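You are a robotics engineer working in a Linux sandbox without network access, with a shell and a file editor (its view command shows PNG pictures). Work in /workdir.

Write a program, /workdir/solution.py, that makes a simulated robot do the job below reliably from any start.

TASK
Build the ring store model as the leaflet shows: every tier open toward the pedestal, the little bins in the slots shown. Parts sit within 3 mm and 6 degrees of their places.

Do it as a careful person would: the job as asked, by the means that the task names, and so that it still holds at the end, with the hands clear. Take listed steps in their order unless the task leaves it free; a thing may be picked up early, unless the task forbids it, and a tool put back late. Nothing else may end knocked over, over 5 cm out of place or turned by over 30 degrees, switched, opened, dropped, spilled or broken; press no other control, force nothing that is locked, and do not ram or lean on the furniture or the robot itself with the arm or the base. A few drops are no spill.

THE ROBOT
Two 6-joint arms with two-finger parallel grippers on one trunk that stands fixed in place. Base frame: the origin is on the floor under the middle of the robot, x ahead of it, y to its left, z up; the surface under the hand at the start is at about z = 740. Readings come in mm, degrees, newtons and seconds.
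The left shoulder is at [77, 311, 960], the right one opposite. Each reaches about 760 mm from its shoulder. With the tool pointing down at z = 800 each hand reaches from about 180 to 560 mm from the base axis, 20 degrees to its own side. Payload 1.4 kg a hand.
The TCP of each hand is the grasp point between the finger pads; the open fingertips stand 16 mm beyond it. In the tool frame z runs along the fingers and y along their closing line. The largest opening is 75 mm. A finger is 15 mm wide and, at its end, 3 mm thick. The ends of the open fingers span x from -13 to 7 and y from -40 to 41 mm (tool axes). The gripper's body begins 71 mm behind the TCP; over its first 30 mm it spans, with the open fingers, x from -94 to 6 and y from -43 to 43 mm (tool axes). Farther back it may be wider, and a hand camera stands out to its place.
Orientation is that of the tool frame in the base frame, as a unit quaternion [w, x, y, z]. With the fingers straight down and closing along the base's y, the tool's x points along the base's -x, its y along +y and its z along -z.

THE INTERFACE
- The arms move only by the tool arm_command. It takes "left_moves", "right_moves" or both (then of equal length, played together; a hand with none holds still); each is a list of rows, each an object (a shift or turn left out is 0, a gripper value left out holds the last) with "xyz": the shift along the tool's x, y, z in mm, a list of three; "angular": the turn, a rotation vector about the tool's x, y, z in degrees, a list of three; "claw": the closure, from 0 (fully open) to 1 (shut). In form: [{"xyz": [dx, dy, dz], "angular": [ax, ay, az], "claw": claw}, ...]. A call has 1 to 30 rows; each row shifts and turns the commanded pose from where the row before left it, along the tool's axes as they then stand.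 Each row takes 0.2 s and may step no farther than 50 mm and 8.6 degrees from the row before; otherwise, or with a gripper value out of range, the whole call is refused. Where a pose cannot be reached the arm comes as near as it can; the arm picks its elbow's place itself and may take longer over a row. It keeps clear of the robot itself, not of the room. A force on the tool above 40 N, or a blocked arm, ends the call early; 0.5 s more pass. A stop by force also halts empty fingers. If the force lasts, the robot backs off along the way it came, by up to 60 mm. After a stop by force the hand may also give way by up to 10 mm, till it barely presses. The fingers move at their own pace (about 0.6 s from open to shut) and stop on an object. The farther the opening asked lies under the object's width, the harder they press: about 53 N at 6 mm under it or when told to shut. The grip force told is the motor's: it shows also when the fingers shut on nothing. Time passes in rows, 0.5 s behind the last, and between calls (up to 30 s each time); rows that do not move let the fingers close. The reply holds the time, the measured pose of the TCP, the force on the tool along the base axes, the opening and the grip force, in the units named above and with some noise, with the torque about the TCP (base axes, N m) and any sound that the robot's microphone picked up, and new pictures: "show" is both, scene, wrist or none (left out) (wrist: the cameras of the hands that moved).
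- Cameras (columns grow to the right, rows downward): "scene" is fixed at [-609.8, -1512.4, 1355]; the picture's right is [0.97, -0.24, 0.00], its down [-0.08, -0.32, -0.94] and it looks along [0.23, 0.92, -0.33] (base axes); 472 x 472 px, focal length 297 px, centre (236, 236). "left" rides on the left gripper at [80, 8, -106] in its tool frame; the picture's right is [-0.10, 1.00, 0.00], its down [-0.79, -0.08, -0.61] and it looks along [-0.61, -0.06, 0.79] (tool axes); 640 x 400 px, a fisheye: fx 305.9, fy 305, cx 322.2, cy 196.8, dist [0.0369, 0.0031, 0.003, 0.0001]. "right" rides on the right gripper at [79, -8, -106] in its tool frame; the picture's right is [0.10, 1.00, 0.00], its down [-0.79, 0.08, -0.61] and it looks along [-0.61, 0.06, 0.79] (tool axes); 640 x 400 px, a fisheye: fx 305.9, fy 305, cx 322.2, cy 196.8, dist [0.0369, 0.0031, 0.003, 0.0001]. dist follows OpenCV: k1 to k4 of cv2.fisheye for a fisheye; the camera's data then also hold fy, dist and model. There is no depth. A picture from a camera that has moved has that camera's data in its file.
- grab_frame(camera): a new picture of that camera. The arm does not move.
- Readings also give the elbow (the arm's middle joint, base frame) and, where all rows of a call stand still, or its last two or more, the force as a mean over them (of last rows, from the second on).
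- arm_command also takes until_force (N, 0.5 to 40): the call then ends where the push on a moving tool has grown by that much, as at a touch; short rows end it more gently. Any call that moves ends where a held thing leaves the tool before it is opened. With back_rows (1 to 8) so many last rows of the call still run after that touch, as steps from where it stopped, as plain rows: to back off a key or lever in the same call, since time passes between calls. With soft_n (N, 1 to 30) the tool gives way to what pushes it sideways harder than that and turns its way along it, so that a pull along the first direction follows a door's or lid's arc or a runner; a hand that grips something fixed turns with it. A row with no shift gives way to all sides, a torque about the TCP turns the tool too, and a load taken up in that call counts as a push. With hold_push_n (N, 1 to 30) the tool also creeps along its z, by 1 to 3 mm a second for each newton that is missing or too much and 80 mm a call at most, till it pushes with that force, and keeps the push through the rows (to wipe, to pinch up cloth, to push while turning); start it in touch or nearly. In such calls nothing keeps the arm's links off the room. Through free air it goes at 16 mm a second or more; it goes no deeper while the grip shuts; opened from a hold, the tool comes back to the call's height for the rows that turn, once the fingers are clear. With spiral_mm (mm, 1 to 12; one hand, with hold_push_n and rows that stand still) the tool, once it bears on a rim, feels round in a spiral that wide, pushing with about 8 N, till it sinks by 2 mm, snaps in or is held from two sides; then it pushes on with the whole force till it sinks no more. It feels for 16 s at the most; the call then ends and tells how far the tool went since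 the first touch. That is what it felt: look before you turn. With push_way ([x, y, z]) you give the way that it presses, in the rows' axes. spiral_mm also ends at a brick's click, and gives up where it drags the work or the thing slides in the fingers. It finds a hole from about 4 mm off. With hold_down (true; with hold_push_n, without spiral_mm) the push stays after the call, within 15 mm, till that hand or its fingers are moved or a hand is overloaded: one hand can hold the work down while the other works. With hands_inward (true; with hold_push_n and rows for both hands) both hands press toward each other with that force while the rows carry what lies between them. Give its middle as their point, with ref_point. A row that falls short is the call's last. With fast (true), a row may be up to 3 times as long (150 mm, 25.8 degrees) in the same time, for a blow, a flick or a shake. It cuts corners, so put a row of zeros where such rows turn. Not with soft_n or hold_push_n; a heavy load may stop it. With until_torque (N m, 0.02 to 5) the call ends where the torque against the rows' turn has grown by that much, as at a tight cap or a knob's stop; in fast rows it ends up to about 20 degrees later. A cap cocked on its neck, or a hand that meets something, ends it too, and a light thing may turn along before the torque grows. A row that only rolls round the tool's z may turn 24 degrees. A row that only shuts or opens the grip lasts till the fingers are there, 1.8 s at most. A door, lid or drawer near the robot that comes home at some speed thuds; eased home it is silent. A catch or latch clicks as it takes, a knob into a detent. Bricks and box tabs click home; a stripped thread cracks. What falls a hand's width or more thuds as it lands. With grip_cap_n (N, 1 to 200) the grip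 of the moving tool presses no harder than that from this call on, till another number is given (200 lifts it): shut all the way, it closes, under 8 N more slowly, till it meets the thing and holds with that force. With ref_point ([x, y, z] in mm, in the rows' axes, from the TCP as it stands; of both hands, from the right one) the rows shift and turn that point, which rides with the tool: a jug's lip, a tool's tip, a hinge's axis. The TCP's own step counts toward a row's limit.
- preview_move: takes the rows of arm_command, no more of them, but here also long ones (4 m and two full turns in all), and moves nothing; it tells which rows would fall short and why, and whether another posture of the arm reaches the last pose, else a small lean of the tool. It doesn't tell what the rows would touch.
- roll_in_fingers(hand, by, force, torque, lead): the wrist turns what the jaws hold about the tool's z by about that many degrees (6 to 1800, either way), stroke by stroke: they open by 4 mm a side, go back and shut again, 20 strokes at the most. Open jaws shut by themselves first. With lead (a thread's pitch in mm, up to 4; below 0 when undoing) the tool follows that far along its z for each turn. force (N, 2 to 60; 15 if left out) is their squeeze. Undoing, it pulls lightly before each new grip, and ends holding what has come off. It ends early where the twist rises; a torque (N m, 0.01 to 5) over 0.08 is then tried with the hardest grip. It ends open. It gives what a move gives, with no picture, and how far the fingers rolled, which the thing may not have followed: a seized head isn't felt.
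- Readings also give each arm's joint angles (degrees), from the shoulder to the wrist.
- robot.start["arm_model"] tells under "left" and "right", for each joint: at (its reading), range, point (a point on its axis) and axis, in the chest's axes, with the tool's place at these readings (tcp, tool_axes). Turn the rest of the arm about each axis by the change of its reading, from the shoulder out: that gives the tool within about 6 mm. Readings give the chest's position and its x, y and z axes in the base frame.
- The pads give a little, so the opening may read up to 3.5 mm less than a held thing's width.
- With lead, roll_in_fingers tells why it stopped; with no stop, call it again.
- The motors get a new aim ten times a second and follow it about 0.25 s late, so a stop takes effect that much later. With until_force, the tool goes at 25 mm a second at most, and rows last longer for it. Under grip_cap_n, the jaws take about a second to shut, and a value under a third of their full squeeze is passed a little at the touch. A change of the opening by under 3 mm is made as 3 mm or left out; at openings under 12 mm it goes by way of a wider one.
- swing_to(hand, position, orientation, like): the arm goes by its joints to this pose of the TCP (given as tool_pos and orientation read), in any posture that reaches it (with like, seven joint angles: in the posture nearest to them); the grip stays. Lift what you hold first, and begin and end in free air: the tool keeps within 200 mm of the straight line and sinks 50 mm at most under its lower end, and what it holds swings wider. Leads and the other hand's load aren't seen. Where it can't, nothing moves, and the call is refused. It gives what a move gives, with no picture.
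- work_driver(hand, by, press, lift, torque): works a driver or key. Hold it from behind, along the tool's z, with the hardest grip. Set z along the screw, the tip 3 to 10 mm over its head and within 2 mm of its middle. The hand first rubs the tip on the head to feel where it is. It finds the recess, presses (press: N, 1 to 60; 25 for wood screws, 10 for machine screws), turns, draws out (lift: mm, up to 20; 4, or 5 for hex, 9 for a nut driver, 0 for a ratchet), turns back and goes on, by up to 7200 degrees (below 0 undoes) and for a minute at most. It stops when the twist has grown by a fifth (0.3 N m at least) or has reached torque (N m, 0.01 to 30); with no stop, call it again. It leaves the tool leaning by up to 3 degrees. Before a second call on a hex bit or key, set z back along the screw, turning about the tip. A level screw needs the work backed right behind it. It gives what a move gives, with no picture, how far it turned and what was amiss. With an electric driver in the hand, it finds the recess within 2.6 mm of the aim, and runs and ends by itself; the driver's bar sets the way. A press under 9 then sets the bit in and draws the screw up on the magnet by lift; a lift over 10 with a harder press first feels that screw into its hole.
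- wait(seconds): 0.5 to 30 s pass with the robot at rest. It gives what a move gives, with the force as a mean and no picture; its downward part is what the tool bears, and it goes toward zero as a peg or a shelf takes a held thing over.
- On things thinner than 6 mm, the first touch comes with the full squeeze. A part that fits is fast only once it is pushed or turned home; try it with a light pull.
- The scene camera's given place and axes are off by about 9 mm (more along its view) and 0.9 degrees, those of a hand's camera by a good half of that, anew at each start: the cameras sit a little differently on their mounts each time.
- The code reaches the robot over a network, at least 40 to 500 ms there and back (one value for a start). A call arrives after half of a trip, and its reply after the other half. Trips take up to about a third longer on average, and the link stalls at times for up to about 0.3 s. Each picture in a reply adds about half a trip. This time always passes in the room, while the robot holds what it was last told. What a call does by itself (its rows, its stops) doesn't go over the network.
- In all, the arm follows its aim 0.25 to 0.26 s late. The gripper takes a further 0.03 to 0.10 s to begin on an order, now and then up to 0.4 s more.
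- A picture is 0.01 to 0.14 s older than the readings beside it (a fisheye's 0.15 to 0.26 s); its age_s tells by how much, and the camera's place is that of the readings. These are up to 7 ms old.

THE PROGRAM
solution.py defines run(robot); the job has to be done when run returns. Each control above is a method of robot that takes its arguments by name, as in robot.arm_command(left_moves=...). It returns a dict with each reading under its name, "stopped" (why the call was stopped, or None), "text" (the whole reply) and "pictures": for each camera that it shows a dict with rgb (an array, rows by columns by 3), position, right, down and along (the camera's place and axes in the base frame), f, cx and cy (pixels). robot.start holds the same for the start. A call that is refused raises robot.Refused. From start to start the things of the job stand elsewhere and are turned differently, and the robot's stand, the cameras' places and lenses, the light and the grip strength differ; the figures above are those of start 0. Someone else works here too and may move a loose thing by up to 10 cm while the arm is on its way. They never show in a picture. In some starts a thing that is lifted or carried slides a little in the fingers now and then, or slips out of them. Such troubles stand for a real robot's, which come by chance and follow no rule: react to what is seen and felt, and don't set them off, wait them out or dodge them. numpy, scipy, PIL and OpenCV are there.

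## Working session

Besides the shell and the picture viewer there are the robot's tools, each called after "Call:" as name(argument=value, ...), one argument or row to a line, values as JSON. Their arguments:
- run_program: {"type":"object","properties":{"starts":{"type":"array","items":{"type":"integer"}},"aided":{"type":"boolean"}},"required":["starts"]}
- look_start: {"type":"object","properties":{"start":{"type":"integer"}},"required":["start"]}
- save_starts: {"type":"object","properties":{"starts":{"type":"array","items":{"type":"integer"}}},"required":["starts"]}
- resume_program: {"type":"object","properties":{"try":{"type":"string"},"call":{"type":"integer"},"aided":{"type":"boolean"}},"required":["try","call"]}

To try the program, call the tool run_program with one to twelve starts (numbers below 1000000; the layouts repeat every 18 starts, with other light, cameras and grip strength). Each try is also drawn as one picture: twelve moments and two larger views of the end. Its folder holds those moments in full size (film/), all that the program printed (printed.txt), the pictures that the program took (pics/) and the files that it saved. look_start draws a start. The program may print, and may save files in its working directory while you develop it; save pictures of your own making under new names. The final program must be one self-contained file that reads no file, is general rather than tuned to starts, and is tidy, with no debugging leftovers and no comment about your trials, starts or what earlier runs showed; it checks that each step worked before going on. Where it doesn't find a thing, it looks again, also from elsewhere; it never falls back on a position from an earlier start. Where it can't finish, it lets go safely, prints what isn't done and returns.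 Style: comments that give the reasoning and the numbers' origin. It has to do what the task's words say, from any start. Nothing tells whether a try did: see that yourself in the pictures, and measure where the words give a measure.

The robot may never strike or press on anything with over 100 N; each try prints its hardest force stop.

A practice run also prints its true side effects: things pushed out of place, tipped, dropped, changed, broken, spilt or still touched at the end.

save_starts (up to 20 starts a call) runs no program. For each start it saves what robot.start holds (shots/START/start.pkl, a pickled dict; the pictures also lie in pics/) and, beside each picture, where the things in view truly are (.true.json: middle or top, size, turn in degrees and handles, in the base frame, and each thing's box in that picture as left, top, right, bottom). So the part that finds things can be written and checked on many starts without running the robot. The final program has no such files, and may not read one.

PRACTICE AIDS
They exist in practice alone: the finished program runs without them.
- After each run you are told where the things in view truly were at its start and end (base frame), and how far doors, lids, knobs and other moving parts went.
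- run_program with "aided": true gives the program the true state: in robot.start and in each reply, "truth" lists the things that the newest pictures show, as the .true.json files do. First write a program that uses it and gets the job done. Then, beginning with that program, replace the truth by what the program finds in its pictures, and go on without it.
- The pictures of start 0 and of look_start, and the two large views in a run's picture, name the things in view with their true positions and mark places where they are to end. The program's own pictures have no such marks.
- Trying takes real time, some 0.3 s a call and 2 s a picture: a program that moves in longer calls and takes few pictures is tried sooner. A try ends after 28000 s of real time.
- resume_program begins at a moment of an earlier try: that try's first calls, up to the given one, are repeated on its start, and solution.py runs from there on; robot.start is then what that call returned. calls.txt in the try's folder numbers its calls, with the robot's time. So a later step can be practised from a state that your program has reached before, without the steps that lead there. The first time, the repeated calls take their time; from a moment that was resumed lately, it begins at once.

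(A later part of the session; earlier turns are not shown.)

```bash
cd /workdir && cat src/55_plan.py
```

```text
# ---------------------------------------------------------------------------
# Planning: which arm takes a part, how, and by which way
# ---------------------------------------------------------------------------

HOVER = 60.0        # height from which the hand looks at a part before it comes down
LOW_HOVER = 32.0    # the least such height, at which the fingertips just clear the part
BIN_RISE = 50.0     # a bin has to come in over its tier's studs

# `hand` is the hand's pose in the part's frame. The fingers come down in the pose `pick` at the opening `entry`
# and meet the part at `width` on their way to `aim`: they either shut on it or spread against a bin's walls.
Grasp = namedtuple("Grasp", "hand pick entry width aim cost balls")


# Where a fallen part can be pinched: the closing axis, the width, and x, y and z of points in its upright frame.
PINCHES = {"tier": [(0, 58, [0], (-16, 0, 16), (6, 20, 33)), (1, 44, (-24.5, 24.5), [0], (10, 30))],
           "bin": [(0, 36, [0], (-19, 0, 19), [24]), (0, 33, [0], (-17, 0, 17), [8]),
                   (1, 55, (-10, 0, 10), [0], [24]), (1, 52, (-9, 0, 9), [0], [8])],
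           "sign": [(0, 59, [0], [0], (5, 22, 38)), (1, 5, (-21, 21), [0], [38])],
           "pedestal": [(0, 31, [0], [0], [44])],
           "figure": [(0, 18, [0], [-11.9], [66.8]), (0, 18, [0], [23.7], [72]), (1, 48, [0], [4.2], [67]),
                      (0, 26, [0], [0], [16]), (1, 26, [0], [0], [16])]}


def clear_of(shape, hand, opening):
    """Whether the open hand gets to a pose from straight above without touching the shape."""
    balls = hand_balls(opening)
    points = apply(hand, balls[:, :3]) + np.arange(0, 66, 5)[:, None, None] * UP
    return (shape.depth(points.reshape(-1, 3)).reshape(-1, len(balls)) > balls[:, 3] + balls[:, 4]).all()


@lru_cache(maxsize=None)
def grasps_of(kind):
    grasps = []

    def add(point, yaws, pad, width, play, cost, pitches=(-30, -20, -10, 0, 10, 20, 25, 30, 35, 40, 45, 50), skew=0):
        """`pad(pitch)` is the point of the finger pads, in tool x and z, that goes to `point`.

        With a skew the hand comes down askew, and the closing fingers turn the part into line.
        """
        entry, aim = min(width + 2 * play, OPEN), 0 if play > 0 else width + 12
        for yaw, pitch, turn in product(yaws, pitches, {skew, -skew}):
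            x, z = pad(pitch)
            hand, pick = (shift(*point) @ hand_down(yaw + a, pitch) @ shift(-x, 0, -z) for a in (0, turn))
            balls = hand_balls(entry, width).copy()
            if play < 0:    # what is inside the bin can touch nothing else
                balls[apply(hand, balls[:, :3])[:, 2] < 31, 3] = -50
            # Steep hands keep the camera clear of things and give it the better view.
            grasps.append(Grasp(hand, pick, entry, width, aim, cost + ((pitch - 10) / 45) ** 2, balls))

    def tip(ahead):
        return lambda pitch: (-1 - ahead(pitch) * np.cos(pitch * RAD), 16 - ahead(pitch) * np.sin(pitch * RAD))

    far = (40, 45, 50)
    if kind == "tier":
        add((0, 0, 36), (90, -90), lambda pitch: (-7, 0), 58, 8, 0)
        for side in (-1, 1):
            add((0, 16 * side, 33), (-90 * side,), lambda pitch: (-3, 6), 58, 8, 0.8, far)
            add((24.5 * side, 0, 30), (0, 180), lambda pitch: (-3, 6), 44, 8, 0.8)
    elif kind == "bin":
        # A finger flares to one side, so its tip stands off the middle to leave equal room at the rim.
        add((0, 0, 14), (90, -90), tip(lambda pitch: 0.31 * pitch - 6), 16, -7.5, 0, range(-20, 46, 5))
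        add((0, 0, 25), (90, -90), lambda pitch: (-3, 6), 37, 10, 1)
        add((0, 0, 25), (0, 180), lambda pitch: (-3, 6), 56, 9, 1)
        add((0, 0, 25), (90, -90), lambda pitch: (-3, 6), 37, 17, 2, far, skew=22)
    elif kind == "beam":
        for angle, x in ((-35, 18), (-35, 0), (-17.5, 0), (0, 0), (17.5, 0), (35, 0), (35, -18)):
            point = apply(shift(0, -164.7, 0) @ rot(2, angle), [x, 165.8 if angle % 35 else 164.7, 9])
            add(point, (angle, angle + 180), lambda pitch: (-1.5, 13), 9, 9, (abs(angle) + abs(x)) / 50)
            add(point + 4 * UP, (angle, angle + 180), lambda pitch: (-1.5, 13), 9, 22, 4, far, skew=30)
    elif kind == "sign":
        add((0, 0, 38), (90, -90), lambda pitch: (-3, 6), 59, 8, 0)
        add((0, 0, 36), (0, 180), lambda pitch: (-3, 6), 5, 10, 0.7)
        add((0, 0, 36), (0, 180), lambda pitch: (-3, 6), 5, 22, 2, far, skew=25)
    elif kind == "pedestal":
        add((0, 0, 46), range(0, 360, 15), lambda pitch: (-3, 6), 31, 10, 0)
    elif kind == "figure":
        add((0, -11.9, 66.8), (90, -90), lambda pitch: (-4, 4), 18, 10, 0)
        add((0, 4.2, 67), (0, 180), lambda pitch: (-3, 6), 48, 8, 0.8)
        add((0, -11.9, 66.8), (90, -90), lambda pitch: (-4, 4), 18, 22, 2, far, skew=20)
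    else:
        part, rest = RESTS[kind]
        for axis, width, *spots in PINCHES[part]:
            yaw = np.arctan2(rest[1, axis], rest[0, axis]) / RAD
            for x, y, z in apply(rest, list(product(*spots))) if abs(rest[2, axis]) < 0.2 else ():
                # 12 mm keep the fingertips off the table; the higher the point, the freer the hand.
                add((x, y, max(z, 12)), (yaw + 90, yaw - 90), lambda pitch: (-1.5, 9), width, 8 if width == 44 else 10,
                    (SHAPES[kind].high[2] - z) / 50, (-50, -45, -40, -35, -30, 0, 20, 35, 40, 45, 50, 55, 60))
        grasps = [grasp for grasp in grasps if clear_of(SHAPES[kind], grasp.hand, grasp.entry)]
    return grasps


@lru_cache(maxsize=None)
def hand_balls(*openings):
    """Balls that fill the wrist and the hand at these openings: tool x, y, z, radius, and the room each needs."""
    balls = [(x, y, -70, 16, 7) for x in (-86, -58, -30, -3) for y in (-46, -16, 16, 46)]
    balls += [(-44, 0, -110, 33, 7), (-44, 0, -140, 33, 7), (-44, 0, -170, 42, 7)]
    balls += [(85, y, -113, 22, 7) for y in (-8, 8)] + [(55, 0, -115, 14, 7), (25, 0, -115, 14, 7)]
    for z, count in ((14.3, 2), (5, 3), (-5, 4), (-17, 4), (-30, 4), (-44, 5)):
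        near, far, thick = (np.interp(-z, -FINGER_CUTS[:, 0], FINGER_CUTS[:, k]) for k in (1, 2, 3))
        for x, radius in zip(np.linspace(near - thick / 2, far + thick / 3, count), np.linspace(1 / 2, 1 / 3, count) * thick):
            balls += [(x, side * (opening / 2 + radius), z, radius, 2) for side in (-1, 1) for opening in openings]
    return np.array(balls)


class Room:
    """Distances to the table and to the things on it, each taken as solid from its top down.

    A pose that is clear of them is also clear all the way up from there.
    """

    LEVELS = TABLE_Z + np.r_[0:60:3, 60:160:4, 160:290:16].astype(np.float32)

    def __init__(self, things, low=(100, -850), high=(950, 750), cell=4.0):
        self.low, self.cell = np.array(low, float), cell
        self.size = np.ceil((np.array(high) - low) / cell).astype(int)
        tops = np.full(self.size, TABLE_Z, np.float32)
        for thing in things:
            planes = thing.shape.planes @ inverse(thing.pose)
            for corners, faces in zip(thing.shape.solids, thing.shape.faces):
                cells = self.cells(apply(thing.pose, corners))
                (i0, j0), (i1, j1) = cells.min(0), cells.max(0) + 1
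                xy = self.low + cell * np.moveaxis(np.mgrid[i0:i1, j0:j1], 0, -1)
                up, free = planes[faces, 2], -xy @ planes[faces, :2].T - planes[faces, 3]
                z = (free + 0.5 * cell * np.sqrt(np.abs(1 - up * up))) / np.where(np.abs(up) < 1e-4, 1e-4, up)
                top, bottom = z[..., up > -1e-4].min(-1), z[..., up <= -1e-4].max(-1)
                tops[i0:i1, j0:j1] = np.maximum(tops[i0:i1, j0:j1], np.where(top > bottom, top, 0))
        self.across = np.zeros((*self.size, len(self.LEVELS)), np.float32)
        for k, level in enumerate(self.LEVELS[:-1]):
            self.across[..., k + 1] = cv2.distanceTransform(np.uint8(tops <= level + 0.5), cv2.DIST_L2, 5).clip(0, 999) * cell

    @classmethod
    def about(cls, things, pose):
        """A finer one for the reach of a hand round one place."""
        near = [thing for thing in things if gap(thing.pose, pose) < 300 + thing.shape.radius]
        return cls(near, pose[:2, 3] - 300, pose[:2, 3] + 300, 2.0)

    def cells(self, points):
        return np.rint((points[..., :2] - self.low) / self.cell).astype(int).clip(0, self.size - 1)

    def distance(self, points):
        i, j = np.moveaxis(self.cells(points), -1, 0)
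        above = (points[..., 2:].astype(np.float32) - self.LEVELS).clip(0)
        return np.sqrt((self.across[i, j] ** 2 + above ** 2).min(-1))


def body_distance(points):
    """Distance to the robot's own cross beam, shoulders and mast, at the size at which its controller avoids them."""
    x, y, z = np.moveaxis(points, -1, 0)
    beam = np.linalg.norm(np.stack([x - 165, np.abs(y) - 505, z - 868]).clip(0), axis=0)
    shoulders = np.hypot((np.hypot(x - 60, np.abs(y) - 300) - 65).clip(0), (z - 980).clip(0))
    return np.minimum(np.minimum(beam, shoulders), np.hypot(x, y) - 70)


def leeway(arm, q, balls, room):
    """For joint angles: the least room that any ball has, as a multiple of what it must have."""
    def placed(T):
        return (balls[..., :3] @ T[..., :3, :3].swapaxes(-1, -2)) + T[..., None, :3, 3]

    true = placed(arm.hand_at(q))
    body = np.minimum(body_distance(true), body_distance(placed(tool_pose(arm.side, q))))
    return np.minimum((room.distance(true) - balls[..., 3]) / balls[..., 4], (body - balls[..., 3]) / 5).min(-1)


def rate(arm, hands, balls, rise, room):
    """Cost of each hand pose (by part pose and grasp): 0 is easy, infinite is impossible."""
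    q = arm.joints_for(hands)
    slack = np.minimum(joint_room(q), joint_room(arm.joints_for(shift(0, 0, rise) @ hands)))
    costs = np.where(slack > 1, (1 - slack / 25).clip(0) ** 2, np.inf)
    i, j = np.nonzero(slack > 1)
    if room is not None and len(i):
        free = leeway(arm, q[i, j], balls[j], room)
        costs[i, j] += np.where(free > 1, 1.5 * (1 - (free - 1) / 3).clip(0) ** 2, np.inf)
    return costs


def polar(side, turn, radius, z, pitch, twist):
    """A hand pose about the shoulder's axis; a turn above 0 swings it toward the robot's middle."""
    return shift(60, 300 * side, z) @ rot(2, -side * turn) @ shift(radius, 0, 0) @ hand_down(-side * twist, pitch)


def route(arm, goal, balls, room):
    """Corners of a way to the goal's joint readings: straight up, across by the joints and straight down."""
    ups = [arm.column(arm.hand_at(q), 200, 25) for q in (arm.links, goal)]
    # Drawn in to this posture, the hand and what it holds pass over the finished model.
    drawn_in = arm.joints_for(polar(arm.side, 0, 330, 1010, 5, 0))[1:4]
    # On the way the hand trails and cuts corners, so it needs more room than at rest.
    balls = np.c_[balls[:, :4], np.full(len(balls), 22)]

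    @lru_cache(maxsize=None)
    def free(a, b):
        count = int(np.abs(np.subtract(a, b)).max() / 1.5) + 2
        return leeway(arm, np.linspace(a, b, count), balls, room).min()

    ways = []
    for i, j in product((0, 1, 2, 4, 6, 8), repeat=2):
        a, b = ups[0][i], ups[1][j]
        over_a, over_b = (np.r_[q[0], drawn_in, q[4:]] for q in (a, b))
        for corners in ([a, b], [a, over_a, b], [a, over_b, b], [a, over_a, over_b, b]):
            length = 25 * (i + j) + 5 * np.linalg.norm(np.diff(corners, axis=0), axis=1).sum() + 30 * len(corners)
            ways.append((length, i, j, list(map(tuple, corners))))
    best = 0.25, None
    for _, i, j, corners in sorted(ways):
        room_left = min(free(a, b) for a, b in zip(corners, corners[1:]))
        if room_left > best[0] + 0.05:
            best = room_left, [*ups[0][1:i + 1], *np.repeat(corners, 2, 0)[:-1], *ups[1][j::-1]]
        if room_left > 1:
            break
    if best[1] is None:
        raise Setback(f"no free way for the {arm.name} arm")
    return best[1]


# A move leaves a thing at `goal` as this `kind`; `place` names a place on the model, or is None on the table.
Move = namedtuple("Move", "cost thing arm grasp goal kind place")


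class Planner:
    """Chooses the next move. `things` is everything on the table, built or loose; `model` is what will stand."""

    def __init__(self, arms, things, model):
        self.arms, self.things, self.model = arms, things, model
        # The table's edges are not measured; it is there wherever the kit lay.
        corners = np.vstack([apply(t.pose, t.shape.corners)[:, :2] for t in things if t.kind != "leaflet"])
        self.table = ConvexHull(corners).equations

    def without(self, *some):
        return [thing for thing in self.things if thing not in some]

    def options(self, grasps, poses, room, picking=False, rise=LOW_HOVER):
        """Costs by pose, arm and grasp."""
        hands = poses[:, None] @ np.array([grasp.pick if picking else grasp.hand for grasp in grasps])
        balls = np.array([grasp.balls for grasp in grasps])
        return np.stack([rate(arm, hands, balls, rise, room) for arm in self.arms], 1)

    def picks(self, thing, among=None):
        """Costs of picking a thing up, by arm and grasp; grasps like one that has failed cost more."""
        room, grasps = Room.about(among or self.without(thing), thing.pose), grasps_of(thing.kind)
        costs = self.options(grasps, thing.pose[None], room, True)[0] + [grasp.cost for grasp in grasps]
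        for arm, failed in thing.failed:
            turns = [np.linalg.norm(grasp.hand[:3, :3] - failed.hand[:3, :3]) for grasp in grasps]
            costs[self.arms.index(arm)] += 1.5 * (1 - np.array(turns) / 0.5).clip(0)
        return costs

    def building(self, loose, goals):
        """The best move toward having one of the loose things at one of the goals (poses by the place's name)."""
        kind, ends = loose[0].kind, {}
        for place, goal in goals.items():
            poses = goal @ rot(2, np.arange(0, 360, max(SYMMETRY.get(kind, 360), 15)))
            rise = BIN_RISE if kind == "bin" else LOW_HOVER
            costs = self.options(grasps_of(kind), poses, Room.about(self.things, goal), rise=rise)
            ends[kind, place] = costs.min(0), poses[costs.argmin(0)]
        return self.best_move(loose, ends)

    def righting(self, thing):
        """The best move toward standing a fallen thing up; the hand can tip it by a quarter turn at a time."""
        room, grasps, ends = Room(self.without(thing) + self.model, cell=3.0), grasps_of(thing.kind), {}
        lying = RESTS[thing.kind].pose
        for kind, rest in RESTS.items():
            if rest.part == thing.part and tilt_of(rest.pose) < tilt_of(lying) - 45:
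                tip, poses = rest.pose @ inverse(lying), self.spots(kind, room, 50)
                some = [g for g, grasp in enumerate(grasps) if abs((tip @ grasp.hand)[2, 1]) < 0.2
                        and tilt_of(tip @ grasp.hand) > 115 and clear_of(SHAPES[kind], tip @ grasp.hand, grasp.entry)]
                costs = np.full((len(poses), 2, len(grasps)), np.inf)
                if some:
                    costs[..., some] = self.options([grasps[g] for g in some], poses @ tip, room)
                    costs += np.linalg.norm(poses[:, :2, 3] - thing.pose[:2, 3], axis=1)[:, None, None] / 600
                    ends[kind, None] = costs.min(0), poses[costs.argmin(0)]
        return self.best_move([thing], ends)

    def best_move(self, loose, ends):
        """`ends` gives, by kind and place, the costs and poses of setting a thing there with each arm and grasp."""
        picks, moves = {thing: self.picks(thing) for thing in loose}, []
        for thing, (end, (costs, poses)) in product(loose, ends.items()):
            a, g = np.unravel_index((picks[thing] + costs).argmin(), costs.shape)
            moves.append(Move(picks[thing][a, g] + costs[a, g], thing, self.arms[a], grasps_of(thing.kind)[g],
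                              poses[a, g], *end))
        best = min(moves, key=lambda move: move.cost)
        if best.cost > 2.5:
            onward = min((costs for costs, _ in ends.values()), key=np.min)
            easiest = sorted(loose, key=lambda thing: picks[thing].min())[:3]
            best = min([best] + [self.relay(thing, picks[thing], onward) for thing in easiest], key=lambda move: move.cost)
        if best.cost == np.inf:
            best = min([best] + [move for thing in loose for move in self.clearing(thing)], key=lambda move: move.cost)
        return best

    def clearing(self, thing):
        """Moves that take a loose neighbour out of the hand's way to the thing."""
        for other in self.without(thing):
            if other.loose and gap(other.pose, thing.pose) < 170 + other.shape.radius:
                if self.picks(thing, self.without(thing, other)).min() < np.inf:
                    yield self.relay(other, self.picks(other), 0, thing)

    def rescue(self):
        """A move for a loose thing that the growing model would put out of the hands' reach, if there is one."""
        fixed = [thing for thing in self.things if not thing.loose]
        for thing in self.without(*fixed):
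            if gap(thing.pose, fixed[0].pose) < 350 and self.picks(thing, fixed + self.model).min() > 4:
                move = self.relay(thing, self.picks(thing), 0)
                if move.cost < np.inf:
                    return move
        return None

    def spots(self, kind, room, step=30):
        """Poses on the table with 25 mm of room all round."""
        shape, points = SHAPES[kind], grid((230, -640), (620, 600), step, TABLE_Z)
        turns = rot(2, np.arange(0, SYMMETRY.get(kind, 360), 15))
        poses = (np.array([shift(*point) for point in points])[:, None] @ turns).reshape(-1, 4, 4)
        outline = apply(poses, shape.corners[ConvexHull(shape.corners[:, :2]).vertices])
        inner = apply(poses, shape.points[::len(shape.points) // 25])
        i, j = np.moveaxis(room.cells(np.concatenate([outline, inner], 1)), -1, 0)
        on_table = (outline[..., :2] @ self.table[:, :2].T + self.table[:, 2]).max((1, 2)) < 0
        return poses[on_table & (room.across[i, j, 1].min(1) > 25)]

    def relay(self, thing, picks, onward, shunned=None):
        """A move to a spot on the table from which the thing can be taken in a better way."""
        room, grasps = Room(self.without(thing) + self.model, cell=3.0), grasps_of(thing.kind)
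        poses = self.spots(thing.kind, room, 30 if thing.kind == thing.part else 60)
        if shunned:
            poses = poses[np.linalg.norm(poses[:, :2, 3] - shunned.pose[:2, 3], axis=1) > 200 + thing.shape.radius]
        onward = onward + np.array([grasp.cost for grasp in grasps])
        extra = 1 + np.linalg.norm(poses[:, :2, 3] - thing.pose[:2, 3], axis=1) / 600
        # Reach alone is quick to rate; only the best spots are then checked for room.
        for check in (None, room):
            costs = self.options(grasps, poses, check)
            # Where no spot serves at once, one that can be taken in many ways leads on to another.
            variety = 12 - 4 * np.isfinite(costs).mean((1, 2))
            total = (costs + picks).min((1, 2)) + np.minimum((costs + onward).min((1, 2)), variety) + extra
            best = np.argsort(total)[:120]
            poses, costs, total, extra = poses[best], costs[best], total[best], extra[best]
        a, g = np.unravel_index((costs[0] + picks).argmin(), picks.shape)
        return Move(total[0], thing, self.arms[a], grasps[g], poses[0], thing.kind, None)

    def refuge(self, arm):
        """A spot to set down what an arm holds."""
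        room = Room(self.without(arm.load) + self.model, cell=3.0)
        poses = self.spots(arm.load.kind, room)
        costs = rate(arm, poses[:, None] @ inverse(arm.held), arm.grasp.balls[None], LOW_HOVER, room)[:, 0]
        costs += np.linalg.norm(poses[:, :2, 3] - arm.hand[:2, 3], axis=1) / 600
        if costs.min() == np.inf:
            raise Failed(f"there is no room to set the {arm.load.part} down")
        return poses[costs.argmin()]

    def views(self, point, count, arms):
        """Up to `count` arms and joint readings that show a point from different sides, beside the fingertips."""
        yaws, pitches = np.array(list(product(range(0, 360, 20), (-15, 0, 15, 30, 45)))).T
        hands = np.array([shift(*point) @ hand_down(*angles) @ shift(-10, 0, -170) for angles in zip(yaws, pitches)])
        balls = hand_balls(OPEN) + [0, 0, 0, 15, 0]
        room = Room(self.things)
        costs = np.array([rate(arm, hands[:, None], balls[None], 0, room)[:, 0] for arm in arms]) + np.abs(pitches) / 60
        for _ in range(count):
            a, i = np.unravel_index(costs.argmin(), costs.shape)
            if costs[a, i] < np.inf:
                yield arms[a], arms[a].joints_for(hands[i])
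            costs += 3 * (1 - np.abs(wrap(yaws - yaws[i])) / 100).clip(0)
```

```bash
cd /workdir && cat src/60_task.py
```

```text
# ---------------------------------------------------------------------------
# The job
# ---------------------------------------------------------------------------

# Hand poses as arguments of polar(). Between them, the two arms' survey poses show all of the table
# that is in reach, and they vary each joint enough to tell its errors from the others'.
PARK = (-50, 300, 1000, 0, 0)
SURVEY = np.array([(-50, 300, 930, 0, 35), (0, 240, 930, 0, 0), (50, 280, 930, 0, -10), (62, 400, 930, 5, -40),
          (48, 450, 900, 5, -70), (38, 480, 940, 15, 0), (30, 440, 900, 0, 65), (15, 390, 940, 5, 20),
          (0, 500, 950, 20, 10), (-22, 420, 940, 8, 40)])
SURVEY_CHANGES = np.array([(0, 0, 0, 0, 0), (6, -30, 35, 0, -20), (-6, -15, 20, 5, 20)])      # for further rounds
TABLE_LOW, TABLE_HIGH = (170, -760), (820, 650)

# For each kind: the squeeze (N) that holds it unharmed, the height over its seat at which nothing
# touches it yet, how far (mm) it may be off there and still slide home, and how far once it is down.
# Pegs leave about 1 mm of play and let a part down nowhere else; a bin has only its tier's posts.
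Handling = namedtuple("Handling", "squeeze clear play rest")
HANDLING = {"tier": Handling(20, 10, 1.0, 3), "bin": Handling(8, 28, 1.5, 2), "beam": Handling(25, 10, 1.2, 3),
            "sign": Handling(15, 10, 1.0, 3), "pedestal": Handling(15, 13, 1.0, 3), "figure": Handling(15, 12, 1.0, 3)}
PEG_BELOW = 6.0     # mm from that height down to where the pegs take hold
PRESS = 3.5         # mm commanded past a seat; the arm gives 1.3 N a mm, so this presses with about 5 N
SLIDE = 20.0        # mm that a part may slide down in the fingers before it leaves them
SEATED = 2.2        # a part that is home reads under 1 mm high, one that rests on its pegs 3.5 mm or more
CLOSE = 1.3         # a close picture must match this many times better than a distant one


def offset(kind, goal, pose):
    """How far a part is off a goal: the most that it stands aside (mm), its height (mm) and its turn (degrees)."""
    E = inverse(goal) @ pose
    E[:3, :3] = E[:3, :3] @ rot(2, wrap(yaw_of(E), SYMMETRY.get(kind, 360)) - yaw_of(E))[:3, :3]
    feet = SHAPES[kind].corners[SHAPES[kind].corners[:, 2] < 0.1]
    moved = apply(E, feet) - feet
    return np.linalg.norm(moved[:, :2], axis=1).max(), moved[:, 2].mean(), np.linalg.norm(to_vector(E)[3:])


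@contextmanager
def mending():
    """Reports a setback, and goes on after the block."""
    try:
        yield
    except Setback as setback:
        print(f"Setback: {setback}.")


class Builder:
    """Builds the model; `things` is all that is known to be on the table, the base first."""

    def __init__(self, robot):
        self.arms = [Arm(robot, name) for name in SIDES]
        self.things, self.steps = [], []
        self.base = self.planner = None

    def items(self, *but, move=np.eye(4)):
        return [(thing.shape, move @ thing.pose) for thing in self.things if thing not in but]

    # --- Moving about ---

    def travel(self, arm, q, **options):
        """Takes an arm, with what it holds, to these joint readings; the other one first gets out of the way."""
        for other in self.arms:
            if other is not arm:
                self.park(other)
        return self.go(arm, q, **options)

    def go(self, arm, q, opening=None, look=False):
        balls = hand_balls(round(arm.width if opening is None else opening))
        if arm.load:
            points = arm.load.shape.points[::len(arm.load.shape.points) // 60]
            points = apply(arm.held, np.vstack([points, points - SLIDE / 2 * UP]))
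            balls = np.vstack([balls, np.c_[points, np.full((len(points), 2), 3)]])
        room = Room([thing for thing in self.things if thing is not arm.load])
        return arm.follow(route(arm, q, balls, room), opening=opening, look=look)

    def park(self, arm):
        q = arm.joints_for(polar(arm.side, *PARK))
        if np.abs(arm.q - q).max() > 10:
            self.go(arm, q)

    def hover(self, arm, hand, height, **options):
        """Goes to a height over a hand pose and takes a picture."""
        return self.travel(arm, arm.column(hand, height, 4)[-1], look=True, **options)

    # --- Looking ---

    def look_round(self, change):
        pictures = []
        for arm in self.arms:
            pictures += [arm.follow([arm.joints_for(polar(arm.side, *pose))], look=True) for pose in SURVEY + change]
            arm.follow([arm.joints_for(polar(arm.side, *PARK))])
        return pictures

    def survey(self):
        """Calibrates the arms on the base, reads the bin plan and finds the parts."""
        for arm in self.arms:
            arm.swing(arm.joints_for(polar(arm.side, *PARK)))
        pictures, sightings = [], []
        for change in SURVEY_CHANGES:
            new = self.look_round(change)
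            pictures += new
            fingers = min(calibrate_eye(arm, [p for p in pictures if p.arm is arm]) for arm in self.arms)
            sightings += filter(None, map(sight_base, new))
            plan = read_bin_plan(sightings)
            if fingers > 0.5 and plan is not None and all(sum(s.picture.arm is arm for s in sightings) > 1 for arm in self.arms):
                break
        else:
            raise Failed("the cameras do not show the base with its bin plan")
        self.base = Thing("base", on_table("base", max(sightings, key=lambda s: s.count).pose), sightings)
        self.things.append(self.base)
        calibrate(self.arms, self.things, pictures)
        self.steps = leaflet_steps(plan)
        places = sum(self.steps, [])
        y = self.base.pose[1, 3]
        self.things += find("leaflet", 1, pictures, self.things, (540, y - 120), (900, y + 120))
        # The coloured parts come first: once known, they cannot be taken for grey ones.
        needed = {kind: sum(place.kind == kind for place in places)
                  for kind in ("bin", "beam", "figure", "tier", "sign", "pedestal")}
        for kind, count in needed.items():
            self.things += find(kind, count, pictures, self.things, TABLE_LOW, TABLE_HIGH)
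        calibrate(self.arms, self.things, pictures)
        self.planner = Planner(self.arms, self.things, [Thing(p.kind, self.base.pose @ p.pose) for p in places])
        for kind, count in needed.items():
            while sum(thing.kind == kind for thing in self.things) < count and self.seek(kind):
                pass

    def seek(self, kind, near=None):
        """Looks for one more thing of a kind: round a point if one is given, then all over the table."""
        points = [(point, 2) for point in grid((300, -600), (660, 600), 170, TABLE_Z)]
        if near is not None:
            points = [(np.r_[near[:2], TABLE_Z], 4)] + sorted(points, key=lambda p: np.linalg.norm(p[0] - near))
        pictures = []
        for point, count in points:
            for arm, q in self.planner.views(point, count, self.arms):
                with mending():
                    pictures.append(self.travel(arm, q, opening=OPEN, look=True))
                found = find(kind, 1, pictures[-6:], self.things, point[:2] - 160, point[:2] + 160)
                if found and len(found[0].sightings) > 1:
                    self.things += found
                    return True
        return False

    def sight(self, picture, thing, off):
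        """Corrects a loose thing's pose from a close picture, if that shows it within `off` mm of where it was."""
        turns = (0, 180) if thing.kind == "tier" and off > 5 else (0,)
        sightings = [Sighting(picture, thing.kind, thing.pose @ rot(2, turn), self.items(thing), off) for turn in turns]
        best = max(sightings, key=lambda sighting: sighting.match)
        if best.match < CLOSE * LOOKS[thing.kind].least:
            return False
        thing.pose = best.pose
        if best is not sightings[0]:
            raise Setback("a tier stands the other way round")
        return True

    def expect(self, picture, thing, off):
        thing.lost = not self.sight(picture, thing, off)
        if thing.lost:
            raise Setback(f"a {thing.kind} is not where it was")

    def sight_load(self, picture, others):
        """Corrects the held part's pose in the hand, where it may have slid. Returns whether it shows."""
        arm, hand = picture.arm, picture.hand
        kind, shape, least = arm.load.kind, arm.load.shape, LOOKS[arm.load.kind].least

        def fitted(pose, trust):
            pose = track(picture, [(shape, pose)], others, hand, (2, 1, 2, 0.7, 2, 0.7), (3, 2, 2)).move @ pose
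            return trust * match(picture, kind, pose, others), pose

        fits = [fitted(hand @ arm.held, 1.05)]
        for z, x in product((0, SLIDE / 2, SLIDE), (0, SLIDE / 2, -SLIDE / 2)):
            pose = hand @ shift(x, 0, z) @ arm.held
            move = search(picture, [(shape, pose)], others, hand, (6, 2, 6, 0, 9, 0), (1, 1, 1, 1, 1.5, 1))[0]
            fits.append(fitted(move @ pose, 0.9 if x or z else 1))
            best, pose = max(fits, key=lambda fit: fit[0])
            if best > CLOSE * least:
                break
        if best > least:
            arm.held = inverse(hand) @ pose
        return best > least

    def sight_site(self, picture, goal, others):
        """How the model as built so far lies in this picture, as a move from where it is thought to be."""
        built = [thing.item for thing in self.things if thing.place or thing is self.base]
        move = search(picture, built, others, goal, (6, 6, 4, 0, 0, 0), (1.2, 1.2, 2, 1, 1, 1))[0]
        built = [(shape, move @ pose) for shape, pose in built]
        fit = track(picture, built, others, move @ goal, (3, 3, 3, 0.5, 0.5, 0.5), (4, 3, 2))
        if fit.score < 0.55:
            raise Setback("the model does not show where it was")
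        return fit.move @ move

    # --- Picking and placing ---

    def pick(self, arm, thing, grasp):
        for attempt in range(4):
            self.expect(self.hover(arm, thing.pose @ grasp.pick, HOVER, opening=grasp.entry), thing, 8)
            goal = thing.pose @ grasp.pick
            arm.line_up(raised(goal, LOW_HOVER), HOVER - LOW_HOVER, 1.5)
            picture = arm.lower((arm.hand - goal)[2, 3], look=True)
            self.sight(picture, thing, 4)       # from down here, a neighbour may hide the part
            if np.linalg.norm((inverse(thing.pose @ grasp.pick) @ picture.hand)[:3, 3]) < 4 + attempt / 2:
                break
        else:
            raise Setback(f"the fingers do not get round the {thing.kind}")
        arm.grip(grasp.aim, grip_cap_n=HANDLING[thing.kind].squeeze)
        # The pads give by up to 3.5 mm; a bin's walls meet tapered fingers wider apart the less deep they stand.
        if abs(arm.width - grasp.width) > (7 if grasp.aim else 4.2):
            arm.grip(grasp.entry)
            raise Setback(f"the fingers did not get hold of the {thing.kind}")
        # Closing fingers centre the part between them, and turn it into line.
        arm.load, arm.grasp = thing, grasp
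        arm.held = inverse(picture.hand) @ thing.pose @ grasp.pick @ inverse(grasp.hand)
        arm.held[1, 3] = inverse(grasp.hand)[1, 3]
        arm.lift(25)
        self.check_grip(arm)

    def check_grip(self, arm):
        """Fingers that have got to their aim are empty."""
        if abs(arm.width - arm.grasp.aim) < 1.3:
            thing, arm.load = arm.load, None
            thing.pose, thing.lost = on_table(thing.kind, arm.hand @ arm.held), True
            raise Setback(f"the {thing.kind} has slipped out of the fingers")

    def release(self, arm):
        """Lets go, and looks at the part from above."""
        # With the press taken off the shoulder, the hand does not drop when the fingers open.
        arm.command([arm.aim - SHOULDER * (arm.aim - arm.q - arm.sag)])
        arm.load.pose, arm.load = arm.hand @ arm.held, None
        arm.grip(arm.grasp.entry)
        return arm.lift(45, look=True)

    def set_down(self, arm, spot):
        thing = arm.load
        picture = self.hover(arm, spot @ inverse(arm.held), 30 + SLIDE)
        self.check_grip(arm)
        self.sight_load(picture, self.items(thing))
        arm.line_up(raised(spot, 10) @ inverse(arm.held), 30, 3)
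        arm.lower((arm.hand @ arm.held - spot)[2, 3] + PRESS)
        picture = self.release(arm)
        thing.pose = on_table(thing.kind, thing.pose)
        self.expect(picture, thing, 5)

    def seat(self, arm, goal):
        """Sets the held part into its place. Each picture shows both it and the model, so the arm's errors cancel."""
        thing, handling, site = arm.load, HANDLING[arm.load.kind], np.eye(4)
        # A bin must come straight down between the posts; the last few mm onto pegs are surer along an arc.
        descend, arc = (arm.lower, 0) if thing.kind == "bin" else (arm.sink, PEG_BELOW)

        def measure(picture):
            nonlocal site
            self.check_grip(arm)
            if not self.sight_load(picture, self.items(thing, move=site)):
                raise Setback(f"the {thing.kind} does not show in the fingers")
            site = self.sight_site(picture, goal, [(thing.shape, picture.hand @ arm.held)])
            return offset(thing.kind, site @ goal, picture.hand @ arm.held)

        def stray(hand):
            return (hand @ arm.held - site @ goal)[:2, 3]

        measure(self.hover(arm, goal @ inverse(arm.held), handling.clear + 20 + SLIDE))
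        drift = np.zeros(2)
        for attempt in range(10):
            aim = shift(*-drift, handling.clear - arc)
            q = arm.sunk(arm.joints_for(aim @ site @ goal @ inverse(arm.held)), -arc)
            arm.line_up(arm.hand_at(q), 20, handling.play)
            height = measure(arm.command([arm.aim], look=True))[1]
            landing = arm.hand_at(arm.sunk(arm.links, height - handling.clear + arc)) if arc else arm.hand
            if offset(thing.kind, aim @ site @ goal, landing @ arm.held)[0] > handling.play * (1.3 + attempt / 5):
                continue
            foreseen = stray(landing)
            aside, height, _ = measure(descend(height + PRESS, look=True))
            if height > SEATED and aside < 2:       # in line, but friction has taken up the press
                aside, height, _ = measure(descend(height + PRESS / 2, look=True))
            if height < SEATED and aside < handling.rest + attempt / 20:
                return
            drift += 0.5 * (stray(arm.hand) - foreseen - drift)
            if arc:
                arm.follow([arm.sunk(arm.links, height - handling.clear)], 4)
            else:
                arm.lift(handling.clear - height)
        raise Setback(f"the {thing.kind} does not go home")

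    def sits(self, picture, thing, goal):
        """Whether a part that has been let go sits in its place; if it does not, its pose is corrected."""
        site = self.sight_site(picture, goal, [thing.item])
        sighting = Sighting(picture, thing.kind, site @ goal, self.items(thing, move=site), 5)
        thing.lost = sighting.match < LOOKS[thing.kind].least
        if thing.lost:
            raise Setback(f"the {thing.kind} is not where it was put")
        aside, height, turn = offset(thing.kind, site @ goal, sighting.pose)
        # The task allows 3 mm and 6 degrees; the rest is left for the measurement's own error.
        good = aside < HANDLING[thing.kind].rest + 0.4 and height < SEATED + 0.4 and turn < 4
        thing.pose = goal if good else inverse(site) @ sighting.pose
        return good

    def carry(self, move):
        arm, thing = move.arm, move.thing
        for _ in range(3):
            self.pick(arm, thing, move.grasp)
            if move.place is None:
                return self.set_down(arm, move.goal)
            self.seat(arm, move.goal)
            if self.sits(self.release(arm), thing, move.goal):
                thing.place = move.place
                return
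        raise Failed(f"the {move.place} does not stay in its place")

    def empty(self, arm):
        """Takes a hand clear, and sets down on the table what it holds."""
        for _ in range(4):
            with mending():
                arm.lift(HOVER / 2)
                if arm.load:
                    self.check_grip(arm)
                    self.set_down(arm, self.planner.refuge(arm))
                return
        raise Failed(f"the {arm.name} hand does not get clear")

    def attempt(self, move):
        """Carries out a move. After a setback the hand is empty again and all is where it is thought to be."""
        with mending():
            return self.carry(move)
        move.thing.failed.append((move.arm, move.grasp))
        self.empty(move.arm)
        for thing in [thing for thing in self.things if thing.lost]:
            self.things.remove(thing)
            if not self.seek(thing.kind, thing.pose[:3, 3]):
                raise Failed(f"a {thing.kind} is nowhere to be found upright on the table")

    def missing(self, places):
        return [place for place in places if not any(thing.place == place.name for thing in self.things)]

    def build(self):
        for _ in range(6):
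            if move := self.planner.rescue():
                self.attempt(move)
            else:
                break
        for step in filter(None, self.steps):
            kind = step[0].kind
            for _ in range(10 * len(step)):
                places = self.missing(step)
                loose = [thing for thing in self.things if thing.loose and thing.kind == kind]
                if not places or not loose and not self.seek(kind):
                    break
                if loose:
                    move = self.planner.next_move(loose, {place.name: self.base.pose @ place.pose for place in places})
                    if move.cost == np.inf:
                        raise Failed(f"neither hand can take a {kind} and set it in")
                    self.attempt(move)
            if self.missing(step):
                raise Failed(f"a {kind} could not be set in")
        for arm in self.arms:
            self.park(arm)
```

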